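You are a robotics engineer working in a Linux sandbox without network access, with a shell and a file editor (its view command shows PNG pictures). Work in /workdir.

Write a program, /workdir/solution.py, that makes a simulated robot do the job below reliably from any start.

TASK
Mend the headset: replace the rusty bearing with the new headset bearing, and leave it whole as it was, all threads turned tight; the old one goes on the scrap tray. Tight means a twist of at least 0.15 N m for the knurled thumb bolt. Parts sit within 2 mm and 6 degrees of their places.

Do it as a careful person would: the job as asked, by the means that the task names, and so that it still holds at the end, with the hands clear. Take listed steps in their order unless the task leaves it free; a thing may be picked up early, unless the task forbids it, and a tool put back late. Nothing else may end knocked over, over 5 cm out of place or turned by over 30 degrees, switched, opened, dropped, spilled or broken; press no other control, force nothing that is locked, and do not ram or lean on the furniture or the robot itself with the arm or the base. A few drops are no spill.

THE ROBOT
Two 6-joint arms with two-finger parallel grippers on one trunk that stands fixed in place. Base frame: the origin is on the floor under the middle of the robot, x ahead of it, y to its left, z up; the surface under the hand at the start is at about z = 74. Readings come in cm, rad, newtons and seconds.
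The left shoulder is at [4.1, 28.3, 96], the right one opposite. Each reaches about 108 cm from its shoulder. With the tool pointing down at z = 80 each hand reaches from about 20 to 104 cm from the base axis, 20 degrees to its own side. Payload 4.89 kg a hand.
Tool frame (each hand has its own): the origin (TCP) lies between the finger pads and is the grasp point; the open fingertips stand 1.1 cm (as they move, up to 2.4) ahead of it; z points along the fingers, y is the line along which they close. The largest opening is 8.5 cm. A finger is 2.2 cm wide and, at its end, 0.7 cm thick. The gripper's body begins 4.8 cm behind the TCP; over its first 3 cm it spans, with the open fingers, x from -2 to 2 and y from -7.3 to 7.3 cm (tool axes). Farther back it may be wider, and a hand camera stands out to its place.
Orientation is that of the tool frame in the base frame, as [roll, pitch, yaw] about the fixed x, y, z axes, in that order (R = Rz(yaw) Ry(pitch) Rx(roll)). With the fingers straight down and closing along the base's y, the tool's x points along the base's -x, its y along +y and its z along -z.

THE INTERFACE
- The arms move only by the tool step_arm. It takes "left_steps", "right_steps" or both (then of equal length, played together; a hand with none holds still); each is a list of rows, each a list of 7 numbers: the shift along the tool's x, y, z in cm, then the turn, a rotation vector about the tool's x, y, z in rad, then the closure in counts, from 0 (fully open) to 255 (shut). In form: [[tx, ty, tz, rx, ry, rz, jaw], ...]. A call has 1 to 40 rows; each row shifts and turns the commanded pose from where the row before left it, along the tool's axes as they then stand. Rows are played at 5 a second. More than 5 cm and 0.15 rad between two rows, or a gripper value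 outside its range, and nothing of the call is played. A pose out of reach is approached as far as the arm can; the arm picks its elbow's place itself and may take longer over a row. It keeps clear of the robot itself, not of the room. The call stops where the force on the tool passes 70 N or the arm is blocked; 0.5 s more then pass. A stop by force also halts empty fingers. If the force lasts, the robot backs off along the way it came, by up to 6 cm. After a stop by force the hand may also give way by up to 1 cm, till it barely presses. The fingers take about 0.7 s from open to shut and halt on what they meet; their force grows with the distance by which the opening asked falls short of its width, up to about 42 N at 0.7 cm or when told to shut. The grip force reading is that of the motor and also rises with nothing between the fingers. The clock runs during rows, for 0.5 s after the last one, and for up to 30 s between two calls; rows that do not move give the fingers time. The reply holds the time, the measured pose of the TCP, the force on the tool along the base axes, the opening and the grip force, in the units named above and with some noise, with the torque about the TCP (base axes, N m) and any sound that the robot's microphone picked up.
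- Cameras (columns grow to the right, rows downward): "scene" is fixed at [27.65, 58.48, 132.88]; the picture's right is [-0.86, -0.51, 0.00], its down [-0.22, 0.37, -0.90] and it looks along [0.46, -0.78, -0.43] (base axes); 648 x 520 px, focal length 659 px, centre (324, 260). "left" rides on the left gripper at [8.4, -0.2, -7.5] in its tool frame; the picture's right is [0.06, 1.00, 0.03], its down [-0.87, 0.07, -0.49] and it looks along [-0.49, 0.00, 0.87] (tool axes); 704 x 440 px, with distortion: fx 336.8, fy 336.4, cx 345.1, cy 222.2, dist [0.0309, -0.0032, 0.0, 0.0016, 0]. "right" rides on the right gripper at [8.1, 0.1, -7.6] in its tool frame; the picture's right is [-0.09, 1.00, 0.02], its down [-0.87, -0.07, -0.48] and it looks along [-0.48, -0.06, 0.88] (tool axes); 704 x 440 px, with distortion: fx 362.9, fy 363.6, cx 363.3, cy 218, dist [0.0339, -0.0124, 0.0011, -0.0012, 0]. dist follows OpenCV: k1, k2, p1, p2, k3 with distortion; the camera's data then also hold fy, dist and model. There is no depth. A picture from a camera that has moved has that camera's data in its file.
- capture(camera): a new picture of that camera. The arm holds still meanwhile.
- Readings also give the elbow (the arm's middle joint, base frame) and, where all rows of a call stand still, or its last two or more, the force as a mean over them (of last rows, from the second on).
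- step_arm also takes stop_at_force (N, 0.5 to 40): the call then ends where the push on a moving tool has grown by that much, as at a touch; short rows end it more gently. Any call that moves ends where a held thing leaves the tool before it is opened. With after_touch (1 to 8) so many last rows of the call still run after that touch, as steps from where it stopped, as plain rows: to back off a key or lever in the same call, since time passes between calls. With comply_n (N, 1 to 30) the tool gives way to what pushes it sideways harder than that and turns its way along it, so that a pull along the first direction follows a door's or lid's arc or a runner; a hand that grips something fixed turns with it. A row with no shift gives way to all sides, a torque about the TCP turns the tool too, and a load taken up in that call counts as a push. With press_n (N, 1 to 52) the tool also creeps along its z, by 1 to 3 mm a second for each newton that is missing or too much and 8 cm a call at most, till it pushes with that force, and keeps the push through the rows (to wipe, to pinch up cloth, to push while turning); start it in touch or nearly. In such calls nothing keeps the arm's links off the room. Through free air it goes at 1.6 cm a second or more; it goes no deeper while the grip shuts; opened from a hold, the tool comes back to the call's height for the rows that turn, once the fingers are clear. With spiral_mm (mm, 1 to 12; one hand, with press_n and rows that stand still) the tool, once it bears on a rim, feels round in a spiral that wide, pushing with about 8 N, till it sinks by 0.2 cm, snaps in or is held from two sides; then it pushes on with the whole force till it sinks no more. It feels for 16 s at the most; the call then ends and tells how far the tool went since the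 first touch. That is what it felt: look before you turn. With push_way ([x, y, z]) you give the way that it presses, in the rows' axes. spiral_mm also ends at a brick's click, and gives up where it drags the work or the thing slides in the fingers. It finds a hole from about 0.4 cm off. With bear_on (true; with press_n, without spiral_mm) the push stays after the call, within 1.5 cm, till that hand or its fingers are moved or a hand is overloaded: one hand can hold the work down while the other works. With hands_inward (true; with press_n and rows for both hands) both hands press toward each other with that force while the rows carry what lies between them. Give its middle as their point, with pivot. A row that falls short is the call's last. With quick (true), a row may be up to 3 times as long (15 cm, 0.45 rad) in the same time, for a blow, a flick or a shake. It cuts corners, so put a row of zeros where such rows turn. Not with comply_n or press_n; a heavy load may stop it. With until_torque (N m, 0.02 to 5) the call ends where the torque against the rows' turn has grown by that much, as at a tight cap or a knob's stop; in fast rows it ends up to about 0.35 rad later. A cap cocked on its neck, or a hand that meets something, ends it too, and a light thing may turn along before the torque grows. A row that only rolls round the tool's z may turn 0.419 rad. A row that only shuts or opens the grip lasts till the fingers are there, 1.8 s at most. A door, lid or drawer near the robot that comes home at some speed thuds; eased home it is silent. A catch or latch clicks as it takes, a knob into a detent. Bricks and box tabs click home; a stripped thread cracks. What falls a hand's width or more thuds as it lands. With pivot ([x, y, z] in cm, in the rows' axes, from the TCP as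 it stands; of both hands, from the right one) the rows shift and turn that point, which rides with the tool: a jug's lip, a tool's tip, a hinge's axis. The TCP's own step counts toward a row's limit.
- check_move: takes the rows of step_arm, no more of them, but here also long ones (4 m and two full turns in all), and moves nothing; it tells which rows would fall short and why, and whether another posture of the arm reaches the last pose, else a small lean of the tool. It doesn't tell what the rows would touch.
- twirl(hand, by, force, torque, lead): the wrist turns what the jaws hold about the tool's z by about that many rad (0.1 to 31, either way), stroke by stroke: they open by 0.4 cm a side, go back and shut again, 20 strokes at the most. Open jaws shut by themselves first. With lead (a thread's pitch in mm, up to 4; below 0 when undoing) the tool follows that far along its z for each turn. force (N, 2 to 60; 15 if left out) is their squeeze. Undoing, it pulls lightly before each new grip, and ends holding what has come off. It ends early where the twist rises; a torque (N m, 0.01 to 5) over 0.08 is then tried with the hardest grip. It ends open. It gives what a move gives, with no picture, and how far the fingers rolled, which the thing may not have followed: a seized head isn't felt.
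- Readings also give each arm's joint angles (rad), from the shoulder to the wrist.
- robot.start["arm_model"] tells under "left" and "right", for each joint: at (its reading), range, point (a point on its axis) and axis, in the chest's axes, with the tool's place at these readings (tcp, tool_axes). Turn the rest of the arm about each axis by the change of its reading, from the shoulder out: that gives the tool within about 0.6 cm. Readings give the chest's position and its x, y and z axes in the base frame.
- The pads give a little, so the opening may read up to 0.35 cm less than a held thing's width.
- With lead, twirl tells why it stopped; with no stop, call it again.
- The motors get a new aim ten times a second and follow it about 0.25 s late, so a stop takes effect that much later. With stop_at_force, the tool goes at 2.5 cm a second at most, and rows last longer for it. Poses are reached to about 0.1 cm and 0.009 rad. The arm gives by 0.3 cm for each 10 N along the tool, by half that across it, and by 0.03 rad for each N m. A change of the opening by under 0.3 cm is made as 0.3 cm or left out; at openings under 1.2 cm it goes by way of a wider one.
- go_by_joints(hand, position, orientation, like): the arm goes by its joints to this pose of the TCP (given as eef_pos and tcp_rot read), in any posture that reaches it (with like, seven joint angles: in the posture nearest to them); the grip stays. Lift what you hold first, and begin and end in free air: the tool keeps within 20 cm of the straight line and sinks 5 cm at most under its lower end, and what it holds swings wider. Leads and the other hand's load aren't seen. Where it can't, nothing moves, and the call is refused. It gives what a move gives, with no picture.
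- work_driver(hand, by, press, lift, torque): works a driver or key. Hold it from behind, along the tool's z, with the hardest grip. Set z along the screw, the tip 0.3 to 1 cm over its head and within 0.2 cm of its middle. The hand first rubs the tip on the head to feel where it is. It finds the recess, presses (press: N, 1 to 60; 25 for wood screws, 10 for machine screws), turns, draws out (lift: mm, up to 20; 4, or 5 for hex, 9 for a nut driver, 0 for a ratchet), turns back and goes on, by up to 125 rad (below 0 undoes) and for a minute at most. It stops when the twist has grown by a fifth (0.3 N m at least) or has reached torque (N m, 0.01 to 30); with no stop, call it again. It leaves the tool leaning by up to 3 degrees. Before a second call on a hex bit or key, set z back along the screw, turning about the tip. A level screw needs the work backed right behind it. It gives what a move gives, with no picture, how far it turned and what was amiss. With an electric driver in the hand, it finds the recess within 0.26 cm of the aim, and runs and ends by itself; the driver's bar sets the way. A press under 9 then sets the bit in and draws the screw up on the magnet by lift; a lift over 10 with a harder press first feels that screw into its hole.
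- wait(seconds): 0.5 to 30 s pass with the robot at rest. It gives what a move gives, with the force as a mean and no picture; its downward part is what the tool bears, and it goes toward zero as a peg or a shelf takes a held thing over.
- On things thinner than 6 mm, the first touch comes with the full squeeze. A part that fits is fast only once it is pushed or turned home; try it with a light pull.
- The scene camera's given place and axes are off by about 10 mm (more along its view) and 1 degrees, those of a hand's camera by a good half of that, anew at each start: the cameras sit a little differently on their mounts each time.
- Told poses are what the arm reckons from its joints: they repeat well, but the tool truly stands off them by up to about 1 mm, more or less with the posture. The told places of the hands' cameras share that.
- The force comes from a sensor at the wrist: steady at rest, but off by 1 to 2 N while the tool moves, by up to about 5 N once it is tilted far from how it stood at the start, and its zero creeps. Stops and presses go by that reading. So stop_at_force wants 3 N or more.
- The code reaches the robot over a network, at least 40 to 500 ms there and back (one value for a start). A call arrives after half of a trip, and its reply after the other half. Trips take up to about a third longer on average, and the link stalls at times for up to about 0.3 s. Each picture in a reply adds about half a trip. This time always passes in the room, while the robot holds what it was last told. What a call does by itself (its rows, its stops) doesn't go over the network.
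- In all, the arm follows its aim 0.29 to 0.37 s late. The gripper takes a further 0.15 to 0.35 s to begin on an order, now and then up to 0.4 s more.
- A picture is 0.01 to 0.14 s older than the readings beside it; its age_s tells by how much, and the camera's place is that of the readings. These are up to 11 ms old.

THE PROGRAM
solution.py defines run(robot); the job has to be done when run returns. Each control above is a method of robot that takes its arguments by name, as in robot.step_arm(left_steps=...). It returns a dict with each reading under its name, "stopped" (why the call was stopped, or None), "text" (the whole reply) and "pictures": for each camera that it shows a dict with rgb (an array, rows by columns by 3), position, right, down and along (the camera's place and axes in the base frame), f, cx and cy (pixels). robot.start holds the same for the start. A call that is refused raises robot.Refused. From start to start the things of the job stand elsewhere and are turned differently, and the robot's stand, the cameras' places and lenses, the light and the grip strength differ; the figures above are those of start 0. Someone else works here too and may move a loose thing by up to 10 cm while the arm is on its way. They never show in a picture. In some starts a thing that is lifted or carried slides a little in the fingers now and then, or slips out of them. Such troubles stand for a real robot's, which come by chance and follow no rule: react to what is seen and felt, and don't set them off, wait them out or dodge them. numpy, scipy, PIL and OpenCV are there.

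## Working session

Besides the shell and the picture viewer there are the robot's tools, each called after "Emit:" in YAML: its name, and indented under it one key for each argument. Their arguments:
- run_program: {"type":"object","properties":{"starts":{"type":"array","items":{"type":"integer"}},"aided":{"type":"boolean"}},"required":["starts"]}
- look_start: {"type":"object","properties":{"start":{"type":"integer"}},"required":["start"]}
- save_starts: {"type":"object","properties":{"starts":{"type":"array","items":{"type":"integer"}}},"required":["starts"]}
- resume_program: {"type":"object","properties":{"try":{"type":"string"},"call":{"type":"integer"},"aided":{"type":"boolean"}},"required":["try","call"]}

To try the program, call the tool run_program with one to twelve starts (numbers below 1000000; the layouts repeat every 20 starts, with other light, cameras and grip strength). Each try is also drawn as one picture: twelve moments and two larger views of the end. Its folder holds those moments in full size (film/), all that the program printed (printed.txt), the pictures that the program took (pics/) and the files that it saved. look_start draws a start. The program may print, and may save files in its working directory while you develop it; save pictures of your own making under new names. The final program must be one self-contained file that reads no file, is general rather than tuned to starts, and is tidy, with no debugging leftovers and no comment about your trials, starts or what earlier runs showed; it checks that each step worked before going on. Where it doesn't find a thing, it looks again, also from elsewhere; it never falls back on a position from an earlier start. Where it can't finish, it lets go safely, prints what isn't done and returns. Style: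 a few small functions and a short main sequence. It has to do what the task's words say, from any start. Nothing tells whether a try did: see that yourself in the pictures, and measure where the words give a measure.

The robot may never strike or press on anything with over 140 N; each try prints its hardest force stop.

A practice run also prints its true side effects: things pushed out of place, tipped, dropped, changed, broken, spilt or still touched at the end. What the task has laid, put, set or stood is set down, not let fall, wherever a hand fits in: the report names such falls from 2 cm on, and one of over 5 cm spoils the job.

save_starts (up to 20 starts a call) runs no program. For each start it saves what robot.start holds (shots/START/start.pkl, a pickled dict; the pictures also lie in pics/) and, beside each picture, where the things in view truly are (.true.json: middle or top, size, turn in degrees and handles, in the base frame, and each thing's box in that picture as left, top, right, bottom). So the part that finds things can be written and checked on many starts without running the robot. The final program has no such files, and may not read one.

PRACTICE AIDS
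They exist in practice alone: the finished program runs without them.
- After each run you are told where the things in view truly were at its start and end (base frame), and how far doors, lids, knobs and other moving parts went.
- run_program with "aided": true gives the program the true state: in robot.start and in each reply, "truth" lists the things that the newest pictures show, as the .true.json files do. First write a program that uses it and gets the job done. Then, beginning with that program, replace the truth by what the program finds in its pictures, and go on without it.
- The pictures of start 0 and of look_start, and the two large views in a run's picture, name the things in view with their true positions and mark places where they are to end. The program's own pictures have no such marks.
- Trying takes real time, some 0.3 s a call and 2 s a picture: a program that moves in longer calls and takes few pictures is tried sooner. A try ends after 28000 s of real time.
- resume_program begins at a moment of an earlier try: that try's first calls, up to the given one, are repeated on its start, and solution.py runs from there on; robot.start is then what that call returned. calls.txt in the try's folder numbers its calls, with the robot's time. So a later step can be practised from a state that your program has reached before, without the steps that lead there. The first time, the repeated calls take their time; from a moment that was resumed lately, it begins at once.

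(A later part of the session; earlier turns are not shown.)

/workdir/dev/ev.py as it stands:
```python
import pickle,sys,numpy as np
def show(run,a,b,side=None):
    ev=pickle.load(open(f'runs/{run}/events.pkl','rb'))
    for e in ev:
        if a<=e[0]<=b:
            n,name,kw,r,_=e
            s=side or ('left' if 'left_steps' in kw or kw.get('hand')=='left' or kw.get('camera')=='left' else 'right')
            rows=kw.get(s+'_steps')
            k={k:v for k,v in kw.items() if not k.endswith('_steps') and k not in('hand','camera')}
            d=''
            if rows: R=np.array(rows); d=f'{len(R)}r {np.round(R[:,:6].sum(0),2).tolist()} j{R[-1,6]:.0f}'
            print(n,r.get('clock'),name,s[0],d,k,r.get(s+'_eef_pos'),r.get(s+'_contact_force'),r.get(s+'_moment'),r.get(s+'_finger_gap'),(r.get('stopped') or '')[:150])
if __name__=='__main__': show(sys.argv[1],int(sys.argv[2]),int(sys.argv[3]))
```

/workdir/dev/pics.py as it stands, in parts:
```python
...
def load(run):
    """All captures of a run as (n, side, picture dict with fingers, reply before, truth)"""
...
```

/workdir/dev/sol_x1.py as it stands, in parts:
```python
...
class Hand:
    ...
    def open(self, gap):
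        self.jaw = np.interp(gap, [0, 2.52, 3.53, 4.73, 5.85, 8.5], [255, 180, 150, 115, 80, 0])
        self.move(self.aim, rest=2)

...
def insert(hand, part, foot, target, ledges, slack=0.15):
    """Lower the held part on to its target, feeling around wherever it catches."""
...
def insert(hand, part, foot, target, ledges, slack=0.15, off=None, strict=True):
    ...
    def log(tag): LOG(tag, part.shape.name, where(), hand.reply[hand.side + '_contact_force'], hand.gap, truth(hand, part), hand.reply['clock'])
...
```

Emit:
run_program:
  starts: [80,81,83,85,89,91,93,95,96,97,98,99]
  aided: true

```text
start 80: the program ran to its end; ended at 898 s after 291 calls; force stops 0; side effects: none; picture: runs/010_start80/film.png
truly, at the start (base frame, cm): headset bearing middle [82.9, 2.2, 76.1], turned 86.0 degrees; head tube middle [63.3, -5.4, 84.1], turned -105.0 degrees; bearing cover middle [62.9, -7.0, 89.1], turned -105.0 degrees; headset spacer middle [62.9, -7.0, 90.1], turned -105.0 degrees; handlebar stem middle [62.4, -9.1, 92.7], turned -105.0 degrees; top cap middle [62.9, -7.0, 94.7], turned -105.0 degrees; knurled thumb bolt middle [62.9, -7.0, 94.8], turned -105.0 degrees; scrap tray middle [95.1, 8.4, 75.0], turned -115.0 degrees
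truly, at the end (base frame, cm): headset bearing middle [84.3, 2.7, 75.9], turned 78.0 degrees; head tube middle [51.9, -24.3, 79.4], turned -105.0 degrees; headset spacer middle [49.7, -1.8, 75.5], turned -105.0 degrees; handlebar stem middle [49.2, -12.4, 76.9], turned -105.0 degrees; top cap middle [61.0, -25.6, 75.4], turned -105.0 degrees; knurled thumb bolt middle [70.0, -24.0, 77.4], turned -104.0 degrees; rusty bearing middle [77.8, 1.1, 75.0], turned -112.0 degrees; scrap tray middle [98.8, 3.6, 75.0], turned -114.0 degrees
The headset is not mended: the fingers do not get round the rusty bearing.

start 81: the program ran to its end; ended at 1128 s after 384 calls; force stops 0; side effects: none; picture: runs/010_start81/film.png
truly, at the start (base frame, cm): headset bearing middle [74.0, -9.9, 76.2], turned 89.0 degrees; head tube middle [52.5, -21.7, 84.3], turned -77.0 degrees; bearing cover middle [52.8, -23.3, 89.2], turned -77.0 degrees; headset spacer middle [52.8, -23.3, 90.3], turned -77.0 degrees; handlebar stem middle [53.3, -25.4, 92.9], turned -77.0 degrees; top cap middle [52.8, -23.3, 94.8], turned -77.0 degrees; knurled thumb bolt middle [52.8, -23.3, 95.0], turned -77.0 degrees; scrap tray middle [95.2, -7.1, 75.1], turned -178.0 degrees; fork stand middle [52.8, -23.3, 84.8], turned -77.0 degrees
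truly, at the end (base frame, cm): headset bearing middle [52.9, -23.4, 80.0], turned 90.0 degrees; head tube middle [52.5, -21.8, 84.3], turned -76.0 degrees; bearing cover middle [52.8, -23.3, 89.2], turned -82.0 degrees; headset spacer middle [52.9, -23.3, 90.3], turned -78.0 degrees; handlebar stem middle [53.3, -25.4, 92.9], turned -77.0 degrees; top cap middle [52.8, -23.3, 94.8], turned -77.0 degrees; knurled thumb bolt middle [52.9, -23.3, 95.0], turned 106.0 degrees; rusty bearing middle [95.1, -6.9, 74.6], turned -78.0 degrees; scrap tray middle [95.2, -7.1, 75.1], turned -178.0 degrees; fork stand middle [52.9, -23.3, 84.8], turned -78.0 degrees; headset board middle [50.9, -25.0, 75.9], turned -94.0 degrees
The headset is mended.

start 83: the program ran to its end; ended at 1261 s after 412 calls; force stops 0; side effects: none; picture: runs/010_start83/film.png
truly, at the start (base frame, cm): headset bearing middle [76.1, 0.6, 75.4], turned 95.0 degrees; head tube middle [60.7, -10.5, 83.5], turned -85.0 degrees; bearing cover middle [60.9, -12.1, 88.4], turned -85.0 degrees; headset spacer middle [60.9, -12.1, 89.5], turned -85.0 degrees; handlebar stem middle [61.1, -14.3, 92.1], turned -85.0 degrees; top cap middle [60.9, -12.1, 94.0], turned -85.0 degrees; knurled thumb bolt middle [60.9, -12.1, 94.2], turned -85.0 degrees; scrap tray middle [79.9, 16.0, 74.3], turned 110.0 degrees; fork stand middle [60.9, -12.1, 84.0], turned -85.0 degrees
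truly, at the end (base frame, cm): headset bearing middle [60.9, -12.1, 79.2], turned 95.0 degrees; head tube middle [60.8, -10.4, 83.5], turned -86.0 degrees; bearing cover middle [60.9, -12.1, 88.4], turned -86.0 degrees; headset spacer middle [60.9, -12.1, 89.5], turned -85.0 degrees; handlebar stem middle [61.1, -14.2, 92.1], turned -86.0 degrees; rusty bearing middle [79.9, 16.1, 73.8], turned -85.0 degrees; scrap tray middle [79.9, 16.0, 74.3], turned 110.0 degrees
The headset is mended.

start 85: the program ran to its end; ended at 1156 s after 388 calls; force stops 0; side effects: none; picture: runs/010_start85/film.png
truly, at the start (base frame, cm): headset bearing middle [76.9, 3.6, 76.4], turned 87.0 degrees; head tube middle [56.7, -5.9, 84.5], turned -79.0 degrees; bearing cover middle [57.0, -7.5, 89.4], turned -79.0 degrees; headset spacer middle [57.0, -7.5, 90.5], turned -79.0 degrees; handlebar stem middle [57.4, -9.6, 93.1], turned -79.0 degrees; top cap middle [57.0, -7.5, 95.0], turned -79.0 degrees; knurled thumb bolt middle [57.0, -7.5, 95.2], turned -79.0 degrees; scrap tray middle [88.4, 8.1, 75.4], turned 150.0 degrees
truly, at the end (base frame, cm): headset bearing middle [57.0, -7.5, 80.2], turned 86.0 degrees; head tube middle [56.8, -5.8, 84.5], turned -80.0 degrees; bearing cover middle [57.0, -7.4, 89.4], turned -79.0 degrees; headset spacer middle [57.0, -7.4, 90.5], turned -80.0 degrees; handlebar stem middle [57.4, -9.6, 93.1], turned -80.0 degrees; top cap middle [57.0, -7.5, 95.0], turned -74.0 degrees; knurled thumb bolt middle [57.0, -7.5, 95.2], turned 107.0 degrees; rusty bearing middle [88.4, 8.1, 74.8], turned -79.0 degrees; scrap tray middle [88.4, 8.1, 75.4], turned 150.0 degrees; yellow cycling jersey middle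 [59.7, -66.5, 77.6], its own corners (two of the hem, then the upper outer ends) [[61.9, -72.6, 74.2], [57.4, -67.4, 74.2], [61.3, -56.0, 74.2], [63.8, -64.3, 74.2]], the middle of its top edge [61.9, -65.1, 81.7], 17% lying open
The headset is mended.

start 89: the program ran to its end; ended at 1189 s after 383 calls; force stops 0; side effects: none; picture: runs/010_start89/film.png
truly, at the start (base frame, cm): headset bearing middle [72.0, 10.9, 76.9], turned 90.0 degrees; head tube middle [54.8, -2.4, 85.0], turned -106.0 degrees; bearing cover middle [54.3, -4.0, 89.9], turned -106.0 degrees; headset spacer middle [54.3, -4.0, 91.0], turned -106.0 degrees; handlebar stem middle [53.7, -6.1, 93.6], turned -106.0 degrees; top cap middle [54.3, -4.1, 95.5], turned -106.0 degrees; knurled thumb bolt middle [54.3, -4.0, 95.7], turned -106.0 degrees; scrap tray middle [86.3, 14.6, 75.8], turned -135.0 degrees; fork stand middle [54.3, -4.0, 85.5], turned -106.0 degrees; headset leaflet middle [80.0, -18.8, 87.8], turned -87.0 degrees; headset board middle [51.2, -2.1, 76.6], turned -93.0 degrees
truly, at the end (base frame, cm): headset bearing middle [54.4, -4.0, 80.7], turned 91.0 degrees; head tube middle [54.8, -2.4, 85.0], turned -106.0 degrees; rusty bearing middle [86.3, 14.6, 75.3], turned -105.0 degrees; scrap tray middle [86.3, 14.6, 75.8], turned -135.0 degrees; yellow cycling jersey middle [58.5, -60.0, 78.0], its own corners (two of the hem, then the upper outer ends) [[61.0, -66.0, 74.7], [56.3, -60.9, 74.7], [59.6, -49.4, 74.7], [62.4, -57.5, 74.6]], the middle of its top edge [60.6, -58.4, 82.2], 17% lying open
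The headset is mended.

start 91: the program ran to its end; ended at 1273 s after 416 calls; force stops 0; side effects: none; picture: runs/010_start91/film.png
truly, at the start (base frame, cm): headset bearing middle [82.1, 10.8, 76.2], turned 97.0 degrees; head tube middle [65.0, -6.8, 84.3], turned -66.0 degrees; bearing cover middle [65.7, -8.3, 89.2], turned -66.0 degrees; headset spacer middle [65.7, -8.3, 90.2], turned -66.0 degrees; handlebar stem middle [66.6, -10.3, 92.8], turned -66.0 degrees; top cap middle [65.7, -8.3, 94.8], turned -66.0 degrees; knurled thumb bolt middle [65.7, -8.3, 94.9], turned -66.0 degrees; scrap tray middle [91.3, 11.8, 75.1], turned 116.0 degrees; fork stand middle [65.7, -8.3, 84.8], turned -66.0 degrees
truly, at the end (base frame, cm): headset bearing middle [65.7, -8.2, 80.0], turned 95.0 degrees; head tube middle [65.1, -6.6, 84.3], turned -68.0 degrees; bearing cover middle [65.7, -8.2, 89.2], turned -68.0 degrees; headset spacer middle [65.7, -8.2, 90.2], turned -68.0 degrees; handlebar stem middle [66.6, -10.2, 92.8], turned -66.0 degrees; rusty bearing middle [91.2, 12.0, 74.6], turned -67.0 degrees; scrap tray middle [91.3, 11.8, 75.1], turned 116.0 degrees
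The headset is mended.

start 93: the program ran to its end; ended at 687 s after 243 calls; force stops 0; side effects: none; picture: runs/010_start93/film.png
truly, at the start (base frame, cm): headset bearing middle [79.7, 6.4, 75.4], turned 94.0 degrees; head tube middle [62.8, -4.8, 83.5], turned -106.0 degrees; bearing cover middle [62.3, -6.4, 88.4], turned -106.0 degrees; headset spacer middle [62.3, -6.4, 89.4], turned -106.0 degrees; handlebar stem middle [61.7, -8.5, 92.0], turned -106.0 degrees; top cap middle [62.3, -6.5, 94.0], turned -106.0 degrees; knurled thumb bolt middle [62.3, -6.4, 94.1], turned -106.0 degrees; scrap tray middle [91.6, 11.9, 74.3], turned 135.0 degrees; fork stand middle [62.3, -6.4, 84.0], turned -106.0 degrees
truly, at the end (base frame, cm): headset bearing middle [62.4, -6.4, 79.2], turned 94.0 degrees; head tube middle [62.9, -4.8, 83.5], turned -107.0 degrees; headset spacer middle [47.7, -1.3, 74.8], turned -106.0 degrees; handlebar stem middle [47.5, -11.9, 76.2], turned -106.0 degrees; top cap middle [59.8, -24.8, 74.8], turned -106.0 degrees; knurled thumb bolt middle [68.6, -23.0, 76.7], turned 73.0 degrees; rusty bearing middle [91.7, 12.0, 73.8], turned -107.0 degrees; scrap tray middle [91.6, 11.9, 74.3], turned 135.0 degrees
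The headset is not mended: the top of the headset is not where it was expected.

start 95: the program ran to its end; ended at 594 s after 205 calls; force stops 0; side effects: none; picture: runs/010_start95/film.png
truly, at the start (base frame, cm): headset bearing middle [77.3, 13.1, 76.8], turned 94.0 degrees; head tube middle [61.8, 1.9, 84.9], turned -84.0 degrees; bearing cover middle [61.9, 0.2, 89.8], turned -84.0 degrees; headset spacer middle [61.9, 0.2, 90.8], turned -84.0 degrees; handlebar stem middle [62.1, -1.9, 93.4], turned -84.0 degrees; top cap middle [61.9, 0.2, 95.4], turned -84.0 degrees; knurled thumb bolt middle [61.9, 0.2, 95.5], turned -84.0 degrees; scrap tray middle [92.8, 16.3, 75.7], turned 171.0 degrees; fork stand middle [61.9, 0.2, 85.4], turned -84.0 degrees; headset board middle [57.8, -2.7, 76.5], turned -74.0 degrees
truly, at the end (base frame, cm): headset bearing middle [77.3, 13.1, 76.8], turned 94.0 degrees; head tube middle [52.2, -20.9, 80.1], turned -85.0 degrees; bearing cover middle [43.0, 7.6, 76.1], turned -79.0 degrees; headset spacer middle [44.6, 0.3, 76.2], turned -81.0 degrees; handlebar stem middle [47.1, -10.0, 77.6], turned -84.0 degrees; top cap middle [61.6, -19.9, 76.2], turned -84.0 degrees; knurled thumb bolt middle [69.8, -16.1, 78.1], turned -85.0 degrees; rusty bearing middle [61.9, 0.2, 80.6], turned -85.0 degrees; scrap tray middle [92.8, 16.3, 75.7], turned 171.0 degrees; yellow cycling jersey middle [69.1, -58.7, 77.9], its own corners (two of the hem, then the upper outer ends) [[72.1, -64.4, 74.5], [67.0, -59.8, 74.5], [69.4, -48.0, 74.5], [72.9, -55.9, 74.5]], the middle of its top edge [71.2, -56.9, 82.1], 17% lying open
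The headset is not mended: the fingers do not get round the rusty bearing.

start 96: the program ran to its end; ended at 698 s after 239 calls; force stops 0; side effects: none; picture: runs/010_start96/film.png
truly, at the start (base frame, cm): headset bearing middle [86.6, 8.1, 76.5], turned 92.0 degrees; head tube middle [68.3, -5.9, 84.6], turned -103.0 degrees; bearing cover middle [67.9, -7.5, 89.6], turned -103.0 degrees; headset spacer middle [67.9, -7.5, 90.6], turned -103.0 degrees; handlebar stem middle [67.5, -9.6, 93.2], turned -103.0 degrees; top cap middle [67.9, -7.5, 95.2], turned -103.0 degrees; knurled thumb bolt middle [67.9, -7.5, 95.3], turned -103.0 degrees; scrap tray middle [99.7, 7.6, 75.5], turned 125.0 degrees
truly, at the end (base frame, cm): headset bearing middle [68.0, -7.5, 80.3], turned 91.0 degrees; bearing cover middle [54.4, 7.3, 75.8], turned -102.0 degrees; headset spacer middle [54.0, -0.2, 76.0], turned -103.0 degrees; handlebar stem middle [53.6, -10.6, 77.4], turned -102.0 degrees; top cap middle [65.1, -24.0, 75.9], turned -103.0 degrees; knurled thumb bolt middle [74.1, -22.4, 77.9], turned -106.0 degrees; rusty bearing middle [99.8, 7.4, 74.9], turned -103.0 degrees; scrap tray middle [99.7, 7.6, 75.5], turned 125.0 degrees
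The headset is not mended: the top of the headset is not where it was expected.

start 97: the program ran to its end; ended at 769 s after 235 calls; force stops 0; side effects: none; picture: runs/010_start97/film.png
truly, at the start (base frame, cm): headset bearing middle [71.9, 4.2, 75.8], turned 93.0 degrees; head tube middle [53.2, -8.2, 83.9], turned -71.0 degrees; bearing cover middle [53.7, -9.8, 88.8], turned -71.0 degrees; headset spacer middle [53.7, -9.8, 89.8], turned -71.0 degrees; handlebar stem middle [54.4, -11.8, 92.4], turned -71.0 degrees; top cap middle [53.8, -9.8, 94.4], turned -71.0 degrees; knurled thumb bolt middle [53.7, -9.8, 94.5], turned -71.0 degrees; scrap tray middle [84.2, 13.1, 74.7], turned -171.0 degrees; fork stand middle [53.7, -9.8, 84.4], turned -71.0 degrees
truly, at the end (base frame, cm): headset bearing middle [53.7, -9.8, 79.6], turned 92.0 degrees; head tube middle [53.3, -8.2, 83.9], turned -72.0 degrees; bearing cover middle [39.4, 2.5, 75.1], turned -76.0 degrees; headset spacer middle [39.3, -4.9, 75.2], turned -72.0 degrees; handlebar stem middle [40.2, -15.6, 76.6], turned -72.0 degrees; top cap middle [51.2, -28.5, 75.2], turned -72.0 degrees; knurled thumb bolt middle [60.0, -26.8, 77.1], turned -69.0 degrees; rusty bearing middle [83.9, 13.2, 74.2], turned -71.0 degrees; scrap tray middle [84.3, 13.1, 74.7], turned -171.0 degrees; yellow cycling jersey middle [61.4, -67.2, 76.9], its own corners (two of the hem, then the upper outer ends) [[64.2, -73.1, 73.6], [59.2, -68.3, 73.5], [62.1, -56.6, 73.6], [65.3, -64.6, 73.5]], the middle of its top edge [63.5, -65.5, 81.1], 17% lying open
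The headset is not mended: the top of the headset is not where it was expected.

start 98: the program ran to its end; ended at 1326 s after 415 calls; force stops 0; side effects: none; picture: runs/010_start98/film.png
truly, at the start (base frame, cm): headset bearing middle [79.2, 7.6, 77.0], turned 85.0 degrees; head tube middle [59.0, -4.3, 85.1], turned -88.0 degrees; bearing cover middle [59.0, -6.0, 90.0], turned -88.0 degrees; headset spacer middle [59.0, -6.0, 91.1], turned -88.0 degrees; handlebar stem middle [59.1, -8.1, 93.7], turned -88.0 degrees; top cap middle [59.0, -6.0, 95.6], turned -88.0 degrees; knurled thumb bolt middle [59.0, -6.0, 95.8], turned -88.0 degrees; scrap tray middle [76.8, 24.6, 75.9], turned -95.0 degrees; fork stand middle [59.0, -6.0, 85.6], turned -88.0 degrees
truly, at the end (base frame, cm): headset bearing middle [59.1, -6.0, 80.8], turned 84.0 degrees; head tube middle [59.0, -4.3, 85.1], turned -88.0 degrees; handlebar stem middle [59.1, -8.1, 93.7], turned -88.0 degrees; scrap tray middle [76.8, 24.6, 75.9], turned -95.0 degrees; yellow cycling jersey middle [66.2, -63.4, 78.1], its own corners (two of the hem, then the upper outer ends) [[68.7, -69.4, 74.8], [63.9, -64.4, 74.8], [67.2, -52.9, 74.8], [70.1, -61.0, 74.7]], the middle of its top edge [68.3, -61.9, 82.3], 17% lying open
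The headset is mended.

start 99: the program ran to its end; ended at 1096 s after 388 calls; force stops 0; side effects: none; picture: runs/010_start99/film.png
truly, at the start (base frame, cm): headset bearing middle [69.8, -14.2, 76.3], turned 84.0 degrees; head tube middle [50.6, -20.1, 84.4], turned -87.0 degrees; bearing cover middle [50.7, -21.7, 89.4], turned -87.0 degrees; headset spacer middle [50.7, -21.7, 90.4], turned -87.0 degrees; handlebar stem middle [50.8, -23.9, 93.0], turned -87.0 degrees; top cap middle [50.7, -21.7, 95.0], turned -87.0 degrees; knurled thumb bolt middle [50.7, -21.7, 95.1], turned -87.0 degrees; scrap tray middle [86.7, -8.0, 75.3], turned 117.0 degrees; headset leaflet middle [80.6, -47.6, 87.2], turned -95.0 degrees; fork stand middle [50.7, -21.7, 85.0], turned -87.0 degrees
truly, at the end (base frame, cm): headset bearing middle [50.6, -21.8, 80.1], turned 84.0 degrees; head tube middle [50.6, -20.1, 84.4], turned -87.0 degrees; bearing cover middle [50.6, -21.7, 89.4], turned -87.0 degrees; headset spacer middle [50.6, -21.7, 90.4], turned -87.0 degrees; handlebar stem middle [50.7, -23.9, 93.0], turned -87.0 degrees; top cap middle [50.6, -21.7, 95.0], turned -87.0 degrees; knurled thumb bolt middle [50.7, -21.7, 95.1], turned -88.0 degrees; rusty bearing middle [86.6, -8.2, 74.7], turned -87.0 degrees; scrap tray middle [86.7, -8.0, 75.3], turned 117.0 degrees; fork stand middle [50.7, -21.7, 85.0], turned -87.0 degrees; headset board middle [47.8, -23.5, 76.1], turned -100.0 degrees
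The headset is mended.
```

```bash
cd /workdir; grep -H TROUBLE runs/010_*/log.txt | cut -c9-200; echo; grep -H "tube top\|^[0-9]* top" runs/010_*/log.txt | cut -c9-200
```

```text
_start80/log.txt:152 TROUBLE the fingers do not get round the rusty bearing T[62.9,-7.0,79.8] y-105 t0
_start80/log.txt:166 TROUBLE the rusty bearing slipped out of the hand T[77.8,1.1,75.0] y-112 t152
_start80/log.txt:207 TROUBLE the rusty bearing was not gripped T[77.8,1.1,75.0] y-112 t152
_start80/log.txt:248 TROUBLE the rusty bearing was not gripped T[77.8,1.1,75.0] y-112 t152
_start80/log.txt:286 TROUBLE the fingers do not get round the rusty bearing T[77.8,1.1,75.0] y-112 t152
_start83/log.txt:152 TROUBLE the fingers do not get round the rusty bearing T[60.9,-12.1,79.2] y-85 t0
_start83/log.txt:160 TROUBLE the fingers do not get round the rusty bearing T[60.9,-12.1,79.2] y-85 t0
_start83/log.txt:168 TROUBLE the fingers do not get round the rusty bearing T[60.9,-12.1,79.2] y-85 t0
_start83/log.txt:304 TROUBLE the stem slipped out of the hand T[45.7,-19.8,76.2] y-85 t0
_start91/log.txt:323 TROUBLE the top cap slipped out of the hand T[63.2,-24.0,75.6] y-30 t2
_start93/log.txt:152 TROUBLE the fingers do not get round the rusty bearing T[62.3,-6.4,79.2] y-106 t0
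_start95/log.txt:92 TROUBLE the stem slipped out of the hand T[46.3,-7.8,77.6] y-89 t0
_start95/log.txt:168 TROUBLE the fingers do not get round the rusty bearing T[61.9,0.2,80.6] y-85 t0
_start95/log.txt:176 TROUBLE the fingers do not get round the rusty bearing T[61.9,0.2,80.6] y-85 t0
_start95/log.txt:184 TROUBLE the fingers do not get round the rusty bearing T[61.9,0.2,80.6] y-85 t0
_start95/log.txt:192 TROUBLE the fingers do not get round the rusty bearing T[61.9,0.2,80.6] y-85 t0
_start95/log.txt:200 TROUBLE the fingers do not get round the rusty bearing T[61.9,0.2,80.6] y-85 t0
_start96/log.txt:152 TROUBLE the fingers do not get round the rusty bearing T[68.0,-7.5,80.3] y-102 t0
_start98/log.txt:154 TROUBLE the fingers do not get round the rusty bearing T[59.0,-6.0,80.8] y-88 t0
_start98/log.txt:162 TROUBLE the fingers do not get round the rusty bearing T[59.0,-6.0,80.8] y-88 t0
_start98/log.txt:170 TROUBLE the fingers do not get round the rusty bearing T[59.0,-6.0,80.8] y-88 t0
_start98/log.txt:178 TROUBLE the fingers do not get round the rusty bearing T[59.0,-6.0,80.8] y-88 t0

_start81/log.txt:226 tube top 0.36 3.56 T[52.4,-21.8,84.5] y-76 t1
_start81/log.txt:231 tube top 0.07 3.60 T[52.5,-21.7,84.3] y-76 t0
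_start81/log.txt:369 top 0.00
_start83/log.txt:245 tube top 0.07 3.55 T[60.8,-10.5,83.5] y-85 t0
_start83/log.txt:397 top -0.01
_start85/log.txt:228 tube top 0.47 3.56 T[56.8,-5.9,84.9] y-80 t1
_start85/log.txt:233 tube top 0.06 3.59 T[56.8,-5.8,84.5] y-80 t0
_start85/log.txt:373 top 0.04
_start89/log.txt:225 tube top 0.45 3.51 T[54.8,-2.4,85.4] y-106 t1
_start89/log.txt:230 tube top 0.05 3.59 T[54.8,-2.4,85.0] y-106 t0
_start89/log.txt:368 top 0.00
_start91/log.txt:238 tube top 0.33 3.51 T[65.0,-6.7,84.5] y-68 t1
_start91/log.txt:243 tube top 0.05 3.59 T[65.1,-6.7,84.3] y-68 t0
_start91/log.txt:401 top -0.01
_start93/log.txt:234 tube top 0.23 3.53 T[62.8,-4.8,83.7] y-107 t0
_start96/log.txt:230 tube top 0.38 3.53 T[68.3,-5.9,84.9] y-103 t1
_start97/log.txt:226 tube top 0.31 3.57 T[53.2,-8.3,84.1] y-72 t1
_start98/log.txt:260 tube top 0.50 3.53 T[59.0,-4.3,85.5] y-88 t0
_start98/log.txt:265 tube top 0.08 3.53 T[59.1,-4.3,85.1] y-88 t0
_start98/log.txt:400 top 0.05
_start99/log.txt:230 tube top 0.31 3.55 T[50.5,-20.1,84.6] y-87 t0
_start99/log.txt:235 tube top 0.04 3.58 T[50.6,-20.1,84.4] y-87 t0
_start99/log.txt:373 top 0.00
```

```bash
cd /workdir && cut -c1-150 runs/010_start81/log.txt
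```

```text
16 survey [ 0.15 -0.38  0.43  0.02 -0.08  0.17] [ 52.83 -23.28  74.98 -77.29] 0.73
16 board [ 50.93 -25.1   74.98 -93.97] 0.59
19 locate bolt holder [ 57.76 -41.57  77.98 -77.29] 0.85 0 0
34 survey [ 0.11 -0.14 -0.36 -0.4   0.3   0.2 ] [ 52.76 -23.34  75.   -77.26] 0.78
41 twirl None -13.46 6 T[52.8,-23.3,95.2] y-26 t0
46 twirl None -12.57 5 T[52.8,-23.3,95.4] y-26 t0
51 twirl None -12.57 5 T[52.8,-23.3,95.5] y-25 t0
52 hold thumb bolt [-0.1  -0.02  5.21] 2.51
61 ledge thumb bolt [-0.    0.04 -0.96] T[57.7,-41.6,79.0] y-75 t0
63 down thumb bolt 0 [ 0.02  0.04 -0.03] T[57.8,-41.6,77.5] y-75 t0
71 grip top cap 0 0 [0.05 0.04 0.05]
72 hold top cap [0.02 0.05 3.06] 3.47
78 down top cap 0 [0.01 0.08 0.02] T[48.7,-42.4,75.6] y-77 t0
87 grip stem 0 0 [ 0.01 -0.03  0.01]
88 hold stem [-0.04  0.02  3.51] 3.88
94 down stem 0 [ 0.02  0.04 -0.01] T[39.3,-28.3,77.0] y-78 t0
103 grip spacer 0 0 [-0.01 -0.01 -0.02]
104 hold spacer [-0.03 -0.02  2.46] 3.60
110 down spacer 0 [0.09 0.06 0.03] T[39.4,-17.7,75.7] y-77 t1
119 grip bearing cover 0 0 [ 0.01 -0.01 -0.  ]
120 hold bearing cover [-0.01  0.02  2.28] 4.68
126 down bearing cover 0 [-0.04  0.08  0.07] T[40.3,-10.2,75.5] y-81 t0
135 grip head tube 0 0 [-0.02  0.    0.03]
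136 hold head tube [ 0.03 -0.05 10.17] 4.80
142 down head tube 0 [ 0.01 -0.06  0.13] T[38.9,-40.4,79.6] y-78 t3
148 sight scrap tray [93.92 -7.48 75.    2.31] 0.83
150 sight scrap tray [95.04 -7.04 73.8   2.16] 0.86
156 grip rusty bearing 0 38 [-0.01 -0.   -0.03]
157 hold rusty bearing [1.15 0.01 2.31] 4.09
163 down rusty bearing 0 [-0.01  0.05  0.07] T[95.1,-7.0,74.6] y-78 t0
168 sight scrap tray [94.98 -7.   73.8   2.33] 0.82
170 sight new bearing [ 74.27  -9.73  75.   -77.26] 0.69
173 locate new bearing [ 73.95  -9.96  75.8  -77.26] 1.00 0 0
180 grip new bearing 0 38 [ 0.03 -0.03 -0.02]
181 hold new bearing [1.19 0.01 2.32] 4.09
189 ledge new bearing [ 0.03  0.   -1.07] T[52.8,-23.3,93.9] y89 t0
191 down new bearing 0 [-0.    0.04 -0.07] T[52.8,-23.3,80.0] y89 t0
198 locate head tube [ 39.34 -42.41  74.98 -77.76] 0.87 0 0
202 grip head tube 0 0 [ 0.06 -0.    0.05]
203 hold head tube [-0.04  0.15 10.26] 4.80
211 ledge head tube [ 0.05 -0.04 -1.03] T[52.6,-21.8,98.0] y-76 t2
216 ledge head tube [-0.07 -0.05 -0.1 ] T[52.4,-21.7,90.6] y-75 t2
217 spiral head tube [-0.12 -0.12 -5.9 ] T[52.4,-21.8,84.8] y-76 t1
219 ledge head tube [-0.05 -0.07  0.34] T[52.4,-21.8,85.2] y-76 t2
220 spiral head tube [-0.05 -0.22 -0.39] T[52.5,-21.8,84.5] y-76 t1
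221 down head tube 0 [-0.06 -0.21  0.22] T[52.5,-21.8,84.5] y-76 t1
226 tube top 0.36 3.56 T[52.4,-21.8,84.5] y-76 t1
231 tube top 0.07 3.60 T[52.5,-21.7,84.3] y-76 t0
236 locate bearing cover [ 40.35 -10.23  74.98 -77.29] 0.97 0 0
240 grip bearing cover 0 0 [ 0.01  0.   -0.02]
241 hold bearing cover [0.03 0.01 2.24] 4.68
249 ledge bearing cover [ 0.01 -0.02 -1.03] T[52.9,-23.3,94.0] y-81 t1
251 down bearing cover 0 [-0.01 -0.06  0.01] T[52.8,-23.3,89.2] y-81 t0
257 locate spacer [ 39.45 -17.77  74.98 -77.29] 0.89 0 0
261 grip spacer 0 0 [-0.04  0.01  0.  ]
262 hold spacer [ 0.04 -0.04  2.45] 3.60
271 ledge spacer [ 0.05 -0.05 -0.19] T[52.8,-23.3,95.1] y-77 t1
272 spiral spacer [ 0.14 -0.09 -4.96] T[52.9,-23.3,90.3] y-77 t0
273 down spacer 0 [ 0.15 -0.09 -0.01] T[52.9,-23.3,90.3] y-77 t0
281 twist head tube [ 0.18 -0.11  0.    1.88  0.74] [-0.01 -0.16  0.   -0.86  0.53]
284 locate stem [ 38.82 -26.22  74.98 -77.6 ] 0.83 0 0
288 grip stem 0 0 [-0.03 -0.   -0.02]
289 hold stem [0.   0.01 3.46] 3.88
297 ledge stem [ 0.03 -0.01 -0.98] T[53.4,-25.4,95.6] y-77 t0
299 down stem 0 [0.01 0.   0.03] T[53.4,-25.4,92.9] y-77 t0
305 locate top cap [ 48.74 -42.43  74.98 -77.29] 0.96 0 0
309 grip top cap 0 0 [0.06 0.05 0.01]
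310 hold top cap [0.04 0.06 3.02] 3.47
318 ledge top cap [0.01 0.   0.  ] T[52.9,-23.2,95.2] y-77 t0
319 spiral top cap [-0.09 -0.13 -0.39] T[52.8,-23.4,94.8] y-77 t0
320 down top cap 0 [-0.08 -0.13 -0.04] T[52.8,-23.4,94.8] y-77 t0
326 locate thumb bolt [ 57.78 -41.7   75.58 -77.29] 0.85 0 0
330 grip thumb bolt 0 0 [-0.02  0.   -0.02]
331 hold thumb bolt [-0.01 -0.02  5.01] 2.51
339 ledge thumb bolt [ 0.01 -0.07 -1.07] T[52.8,-23.2,96.2] y-75 t0
340 down thumb bolt 0 [ 0.06 -0.12  0.05] T[52.9,-23.3,95.5] y-73 t0
347 twist stem [ 0.03 -0.04  0.   -0.06  0.61] [-0.   -0.01  0.    0.05  0.68]
353 twirl None 20.07 7 T[52.9,-23.3,95.2] y-142 t0
358 twirl the twist at the wrist rose to the torque asked for 14.29 8 T[52.9,-23.3,95.0] y109 t0
363 twirl the twist at the wrist rose to the torque asked for 0.00 2 T[52.9,-23.3,95.0] y106 t0
369 top 0.00
375 twist stem [ 0.03 -0.04  0.   -0.15  0.64] [-0.04 -0.04  0.    0.12  0.65]
380 twist head tube [ 0.16 -0.13  0.    1.45  0.56] [-0.04 -0.13  0.   -0.33  0.6 ]
```

```bash
cd /workdir && python3 dev/ev.py 010_start95 160 180; echo; python3 dev/ev.py 010_start93 230 243; grep "grip rusty" runs/010_*/log.txt | cut -c9-
```

```text
160 509.2 step_arm r 2r [-0.02, 0.0, -3.0, 0.0, 0.0, 0.0] j82 {} [52.32, -22.59, 88.77] [-0.8, 0.5, -0.4] [-0.07, -0.13, -0.01] 5.83 
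161 511.5 step_arm r 8r [-0.08, 0.0, -12.29, 0.0, 0.0, 0.0] j82 {} [52.3, -22.47, 101.06] [-0.5, 0.8, -0.8] [-0.1, -0.09, 0.0] 5.83 
162 514.8 step_arm r 13r [23.41, -6.89, -11.04, 0.01, 0.0, 1.66] j82 {} [41.94, -47.85, 112.14] [-0.3, 1.1, -0.2] [-0.16, -0.06, 0.0] 5.83 
163 518.2 step_arm l 13r [-33.78, -18.96, 7.45, 0.0, -0.0, 0.38] j82 {} [72.02, 5.16, 104.52] [0.5, 0.4, 0.8] [-0.05, 0.08, -0.01] 5.77 
164 None capture l  {} None None None None 
165 522.5 step_arm l 3r [0.0, 0.0, 0.0, 0.0, 0.0, 0.0] j92 {} [72.02, 5.17, 104.53] [0.5, 0.5, 0.9] [-0.08, 0.09, -0.01] 5.49 
166 524.4 step_arm l 6r [8.39, -8.34, 1.25, -0.0, -0.66, 0.0] j92 {} [61.49, 0.4, 101.14] [1.2, 1.0, 2.1] [-0.03, 0.32, -0.13] 5.49 
167 526.1 step_arm l 5r [8.16, -0.01, 10.52, 0.0, -0.0, -0.0] j92 {} [61.57, 0.41, 87.79] [0.3, 0.3, 2.3] [0.04, 0.2, -0.02] 5.49 
168 528.5 step_arm l 10r [2.83, -0.0, 3.62, 0.0, -0.0, 0.0] j92 {'stop_at_force': 6} [61.56, 0.4, 84.89] [0.7, 0.3, 2.3] [0.03, 0.28, -0.08] 5.49 stopped in row 9 (left hand): the force on the tool changed by as much as was asked; the commanded pose now lies on the row's line, as far along as th
169 529.8 step_arm l 3r [0.0, 0.0, 0.0, 0.0, 0.0, 0.0] j92 {} [61.56, 0.39, 84.9] [0.7, 0.8, 2.6] [-0.01, 0.3, -0.12] 5.49 
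170 532.9 step_arm l 11r [-10.01, -0.02, -12.73, 0.0, 0.0, 0.0] j92 {} [61.61, 0.39, 101.11] [0.4, 1.2, 2.2] [-0.05, 0.23, -0.11] 5.49 
171 534.8 step_arm l 6r [-1.03, 0.0, -1.15, -0.0, 0.67, -0.0] j92 {} [62.02, 0.17, 102.58] [-0.1, 0.6, 0.8] [-0.07, -0.02, -0.02] 5.49 
172 None capture l  {} None None None None 
173 536.3 step_arm l 3r [0.0, 0.0, 0.0, 0.0, 0.0, 0.0] j92 {} [62.04, 0.18, 102.58] [-0.1, 0.1, 0.4] [-0.01, -0.02, -0.02] 5.49 
174 538.2 step_arm l 6r [0.87, 0.03, 1.28, 0.0, -0.66, -0.0] j92 {} [61.61, 0.4, 101.08] [1.7, 0.1, 2.5] [0.07, 0.39, -0.07] 5.49 
175 539.9 step_arm l 5r [8.19, -0.02, 10.47, 0.0, -0.0, -0.0] j92 {} [61.64, 0.4, 87.81] [0.0, 1.3, 2.8] [-0.05, 0.23, -0.09] 5.49 
176 542.3 step_arm l 10r [2.86, -0.01, 3.61, 0.0, -0.0, -0.0] j92 {'stop_at_force': 6} [61.52, 0.42, 84.73] [1.3, 1.4, 1.7] [-0.1, 0.28, -0.17] 5.49 stopped in row 9 (left hand): the force on the tool changed by as much as was asked; the commanded pose now lies on the row's line, as far along as th
177 543.6 step_arm l 3r [0.0, 0.0, 0.0, 0.0, 0.0, 0.0] j92 {} [61.52, 0.41, 84.73] [1.1, 1.5, 1.7] [-0.1, 0.27, -0.16] 5.49 
178 546.5 step_arm l 11r [-10.09, -0.06, -12.88, 0.0, 0.0, 0.0] j92 {} [61.52, 0.37, 101.1] [1.0, 0.7, 1.5] [-0.04, 0.23, -0.12] 5.49 
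179 548.5 step_arm l 6r [-1.08, 0.03, -1.14, -0.0, 0.66, 0.0] j92 {} [62.07, 0.14, 102.62] [0.1, 0.4, -0.3] [-0.05, 0.01, 0.0] 5.49 
180 None capture l  {} None None None None 

230 661.5 step_arm r 3r [0.0, 0.0, 0.0, 0.0, 0.0, 0.0] j82 {} [62.22, -6.59, 89.27] [0.4, -0.4, 0.1] [0.06, 0.07, 0.01] 5.83 
231 662.7 step_arm r 2r [-0.06, -0.02, -3.0, 0.0, 0.0, 0.0] j82 {} [62.21, -6.61, 92.26] [0.3, -0.5, -0.8] [0.07, 0.05, -0.01] 5.83 
232 664.7 step_arm r 3r [0.0, 0.0, 0.0, 0.0, 0.0, 0.0] j148 {} [62.22, -6.6, 92.25] [0.2, -0.4, -0.8] [0.05, 0.04, 0.0] 3.53 
233 666.1 step_arm r 3r [-0.17, -0.07, 1.16, 0.0, 0.0, 0.0] j148 {'stop_at_force': 6} [62.37, -6.43, 91.08] [-0.1, -0.4, 0.3] [0.04, -0.01, 0.01] 3.53 
234 669.0 step_arm r 20r [0.03, 0.01, 1.79, 0.0, 0.0, 0.0] j148 {'stop_at_force': 4} [62.37, -6.44, 90.43] [-0.4, -0.2, 0.7] [0.04, 0.01, 0.0] 3.53 stopped in row 11 (right hand): the force on the tool changed by as much as was asked; the commanded pose now lies on the row's line, as far along as 
235 672.8 step_arm r 15r [0.0, 0.0, 0.0, 0.0, 0.0, 0.0] j148 {'press_n': 30, 'push_way': [0.01453067251789448, 0.0037330856408226525, 0.9998874554807534]} [62.39, -6.38, 90.22] [-5.0, -3.1, 32.3] [-0.18, 0.51, 0.01] 3.56 
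236 673.8 step_arm r 1r [-0.02, -0.0, -1.18, 0.0, 0.0, 0.0] j148 {} [62.41, -6.38, 90.26] [-1.4, -1.4, 10.5] [0.0, 0.17, 0.01] 3.4 
237 675.2 step_arm r 3r [0.0, 0.0, 0.0, 0.0, 0.0, 0.0] j148 {} [62.42, -6.38, 90.26] [-1.6, -1.4, 10.2] [0.01, 0.17, 0.0] 3.4 
238 676.3 step_arm r 2r [0.07, 0.05, -0.84, 0.0, 0.0, 0.0] j148 {'stop_at_force': 6} [62.31, -6.52, 90.58] [0.0, -0.6, -0.6] [0.07, 0.02, -0.01] 3.73 stopped in row 2 (right hand): the held thing left the tool; the commanded pose is now the measured one
239 677.9 step_arm l 3r [0.0, 0.0, 0.0, 0.0, 0.0, 0.0] j75 {} [42.11, 30.11, 111.94] [-0.2, 1.1, -0.1] [-0.16, -0.03, -0.01] 6.05 
240 679.1 step_arm l 2r [0.08, -0.08, -0.05, -0.0, -0.0, -0.0] j75 {} [42.03, 30.02, 111.92] [-0.1, 1.2, 0.1] [-0.16, -0.02, -0.01] 6.05 
241 680.9 step_arm r 3r [0.0, 0.0, 0.0, 0.0, 0.0, 0.0] j75 {} [62.31, -6.51, 90.6] [0.0, -0.3, -0.6] [0.03, 0.01, -0.01] 5.96 
242 682.9 step_arm r 6r [-0.17, -0.03, -9.03, 0.0, 0.0, 0.0] j75 {} [62.3, -6.52, 99.67] [0.5, -0.5, -0.5] [0.06, 0.08, 0.0] 5.96 
243 686.7 step_arm r 15r [39.11, -17.76, -12.85, 0.01, 0.02, 1.29] j75 {} [42.0, -48.0, 111.95] [0.0, -0.3, 0.0] [0.05, 0.01, -0.01] 5.96 
_start80/log.txt:152 grip rusty bearing 0 38 [-0.01  0.02  2.42]
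_start80/log.txt:162 grip rusty bearing 0 38 [0.02 0.03 0.02]
_start80/log.txt:206 grip rusty bearing 0 38 [ 0.02 -0.    0.19]
_start80/log.txt:247 grip rusty bearing 0 38 [ 0.   -0.   -0.05]
_start80/log.txt:286 grip rusty bearing 0 38 [0.01 0.01 1.28]
_start81/log.txt:156 grip rusty bearing 0 38 [-0.01 -0.   -0.03]
_start83/log.txt:152 grip rusty bearing 0 38 [ 0.04 -0.01  2.61]
_start83/log.txt:160 grip rusty bearing 0 38 [ 0.06 -0.11  2.68]
_start83/log.txt:168 grip rusty bearing 0 38 [-0.02 -0.06  2.54]
_start83/log.txt:178 grip rusty bearing 0 38 [-0.02 -0.03  0.2 ]
_start85/log.txt:155 grip rusty bearing 0 38 [-0.01 -0.03  0.01]
_start89/log.txt:154 grip rusty bearing 0 38 [ 0.   -0.01 -0.03]
_start91/log.txt:166 grip rusty bearing 0 38 [ 0.02  0.01 -0.01]
_start93/log.txt:152 grip rusty bearing 0 38 [-0.01 -0.05  2.14]
_start93/log.txt:162 grip rusty bearing 0 38 [-0.05  0.02 -0.02]
_start95/log.txt:168 grip rusty bearing 0 38 [-0.01 -0.    2.09]
_start95/log.txt:176 grip rusty bearing 0 38 [-0.05  0.02  1.93]
_start95/log.txt:184 grip rusty bearing 0 38 [0.01 0.05 1.64]
_start95/log.txt:192 grip rusty bearing 0 38 [-0.02  0.03  2.17]
_start95/log.txt:200 grip rusty bearing 0 38 [0.01 0.02 2.12]
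_start96/log.txt:152 grip rusty bearing 0 38 [-0.   -0.01  0.62]
_start96/log.txt:162 grip rusty bearing 0 38 [-0.01  0.01 -0.01]
_start97/log.txt:154 grip rusty bearing 0 38 [-0.   -0.05  0.  ]
_start98/log.txt:154 grip rusty bearing 0 38 [-0.03 -0.02  2.05]
_start98/log.txt:162 grip rusty bearing 0 38 [ 0.02 -0.01  2.02]
_start98/log.txt:170 grip rusty bearing 0 38 [0.01 0.   2.5 ]
_start98/log.txt:178 grip rusty bearing 0 38 [ 0.05 -0.02  2.57]
_start98/log.txt:188 grip rusty bearing 0 38 [ 0.01  0.04 -0.04]
_start99/log.txt:154 grip rusty bearing 0 38 [ 0.01 -0.05  0.03]
```

```bash
cd /workdir && grep -n "def grip" -A22 dev/sol_x1.py | head -60; grep -n "def ease" -A8 dev/sol_x1.py; ls runs/010_start95/film; grep -n "^16[5-9]" runs/010_start95/calls.txt | cut -c1-400; python3 - <<'E'
import pickle
ev=pickle.load(open('runs/010_start95/events.pkl','rb'))
print(ev[167][3]['stopped'])
E
```

```text
337:    def ease(self, place):
338-        """Come down on a place in short steps, each making up for what the joints' friction left over."""
339-        if not self.move(place + 0.45 * UP, speed=2.5, stop_at_force=6):
340-            return False
341-        return all(self.move(place + height * UP + np.clip(self.aim - self.place, -0.2, 0.2), stop_at_force=6)
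342-                   for height in (0.3, 0.15, 0))
343-
344-    def travel(self, place, axes, level):
345-        """Rise to the level, cross over and come down on the place."""
00_0s.png
01_18s.png
02_32s.png
03_51s.png
04_70s.png
05_83s.png
06_298s.png
07_333s.png
08_392s.png
09_459s.png
10_512s.png
11_594s.png
165:165 522.5 s step_arm
166:166 524.4 s step_arm
167:167 526.1 s step_arm
168:168 528.5 s step_arm
169:169 529.8 s step_arm
stopped in row 9 (left hand): the force on the tool changed by as much as was asked; the commanded pose now lies on the row's line, as far along as the tool got
```

View /workdir/runs/010_start95/film.png

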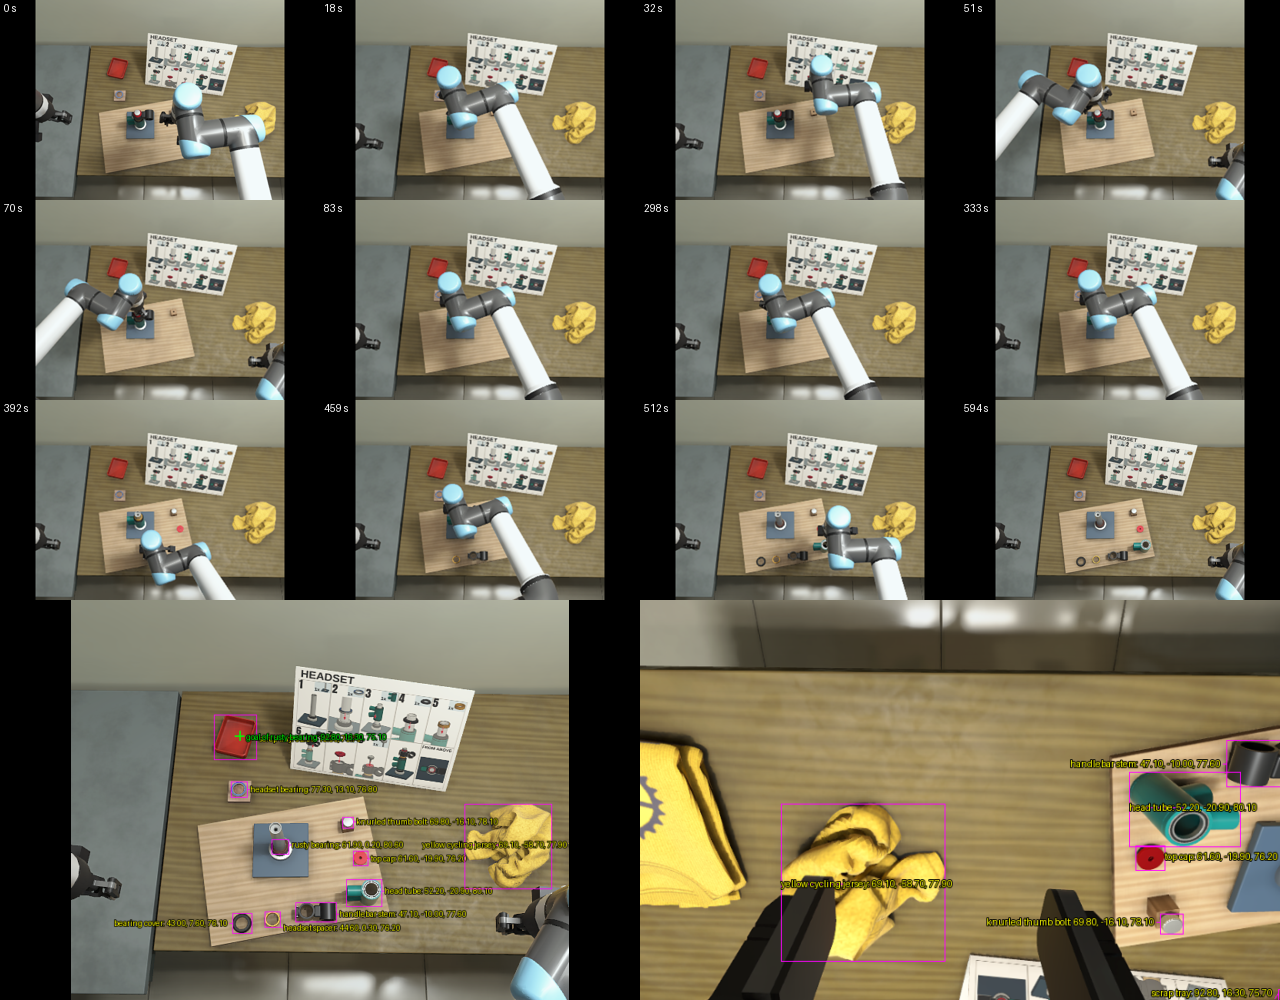

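```bash
cd /workdir && grep -n "def take" -A32 dev/sol_x1.py | head -70; grep -n "OLD_BEARING =" dev/sol_x1.py; python3 - <<'E'
import pickle,glob,numpy as np
import sys; sys.path.insert(0,'dev')
from ev import show
ev=pickle.load(open('runs/009_start61/events.pkl','rb'))
for e in ev:
    if e[1]=='step_arm' and 'left_steps' in e[2] and 4.0<e[3]['left_finger_gap']<4.2:
        show('009_start61',e[0]-8,e[0]+1); break
E
```

```text
128:OLD_BEARING = Part(RUSTY, 4.08, 0.1, 4.65, (14.95,), lean=38)
351 None capture l  {} None None None None 
352 766.7 step_arm l 3r [0.0, 0.0, 0.0, 0.0, 0.0, 0.0] j92 {} [62.87, -9.26, 109.22] [0.0, -0.1, 0.6] [0.0, 0.03, 0.02] 5.44 
353 768.5 step_arm l 6r [10.24, -15.02, 6.88, 0.13, -0.65, 0.37] j92 {} [52.43, -23.09, 100.32] [-1.1, 0.3, 0.9] [0.02, -0.03, 0.0] 5.44 
354 770.4 step_arm l 6r [10.07, 0.0, 12.88, 0.0, 0.0, 0.0] j92 {} [52.49, -23.17, 83.97] [-0.3, -0.1, 0.6] [0.05, 0.01, 0.01] 5.44 
355 771.7 step_arm l 3r [0.65, 0.0, 0.83, 0.0, 0.0, 0.0] j92 {'stop_at_force': 6} [52.47, -23.15, 82.9] [-0.2, 0.3, 0.4] [0.01, 0.02, 0.01] 5.44 
356 772.6 step_arm l 1r [0.12, 0.01, 0.01, 0.0, 0.0, 0.0] j92 {'stop_at_force': 6} [52.38, -23.06, 82.79] [-0.4, 0.4, 0.8] [0.0, 0.02, -0.01] 5.44 
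357 773.4 step_arm l 1r [0.05, -0.04, 0.11, 0.0, 0.0, 0.0] j92 {'stop_at_force': 6} [52.34, -23.17, 82.68] [-0.5, 0.1, 0.7] [0.03, 0.0, 0.01] 5.44 
358 774.3 step_arm l 1r [0.08, 0.08, 0.14, 0.0, 0.0, 0.0] j92 {'stop_at_force': 6} [52.46, -23.13, 82.5] [-1.1, 0.3, 1.1] [0.02, -0.02, 0.01] 5.44 
359 776.2 step_arm l 3r [0.0, 0.0, 0.0, 0.0, 0.0, 0.0] j255 {} [52.42, -23.1, 82.51] [-0.2, 0.0, 0.9] [0.04, 0.07, 0.0] 4.08 
360 None capture l  {} None None None None 
```

```bash
cd /workdir && python3 - <<'E'
import pickle,glob,numpy as np,re
for d in sorted(glob.glob('runs/010_*')):
    ev={e[0]:e for e in pickle.load(open(d+'/events.pkl','rb'))}
    for l in open(d+'/log.txt'):
        if 'grip rusty' in l:
            n=int(l.split()[0])
            k=n
            while len(ev[k][2].get('left_steps',[]))<8: k-=1
            r0,r=ev[k-1][3],ev[k][3]
            print(d[-2:],k,l.split('38 ')[-1].strip(),r0['left_contact_force'],r['left_contact_force'],r0['left_moment'],r['left_moment'],round(r['clock']-r0['clock'],1),(r['stopped'] or '')[:17],[ (t['centre'],t['yaw'],t['tilt']) for t in r.get('truth',[]) if t['name']=='fork stand'])
E
```

```text
80 152 [-0.01  0.02  2.42] [1.1, 0.3, -1.4] [1.3, 0.5, -1.9] [-0.1, 0.06, -0.04] [-0.08, 0.02, -0.09] 2.3 stopped in row 8  [([62.9, -7.0, 84.7], -105.0, 0)]
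80 160 [0.02 0.03 0.02] [1.3, 0.3, -1.1] [1.2, 0.4, -1.5] [-0.05, 0.12, -0.04] [-0.07, 0.06, -0.07] 2.9  [([62.9, -7.0, 84.7], -105.0, 0)]Traceback (most recent call last):
  File "<stdin>", line 10, in <module>
KeyError: 'left_contact_force'
```

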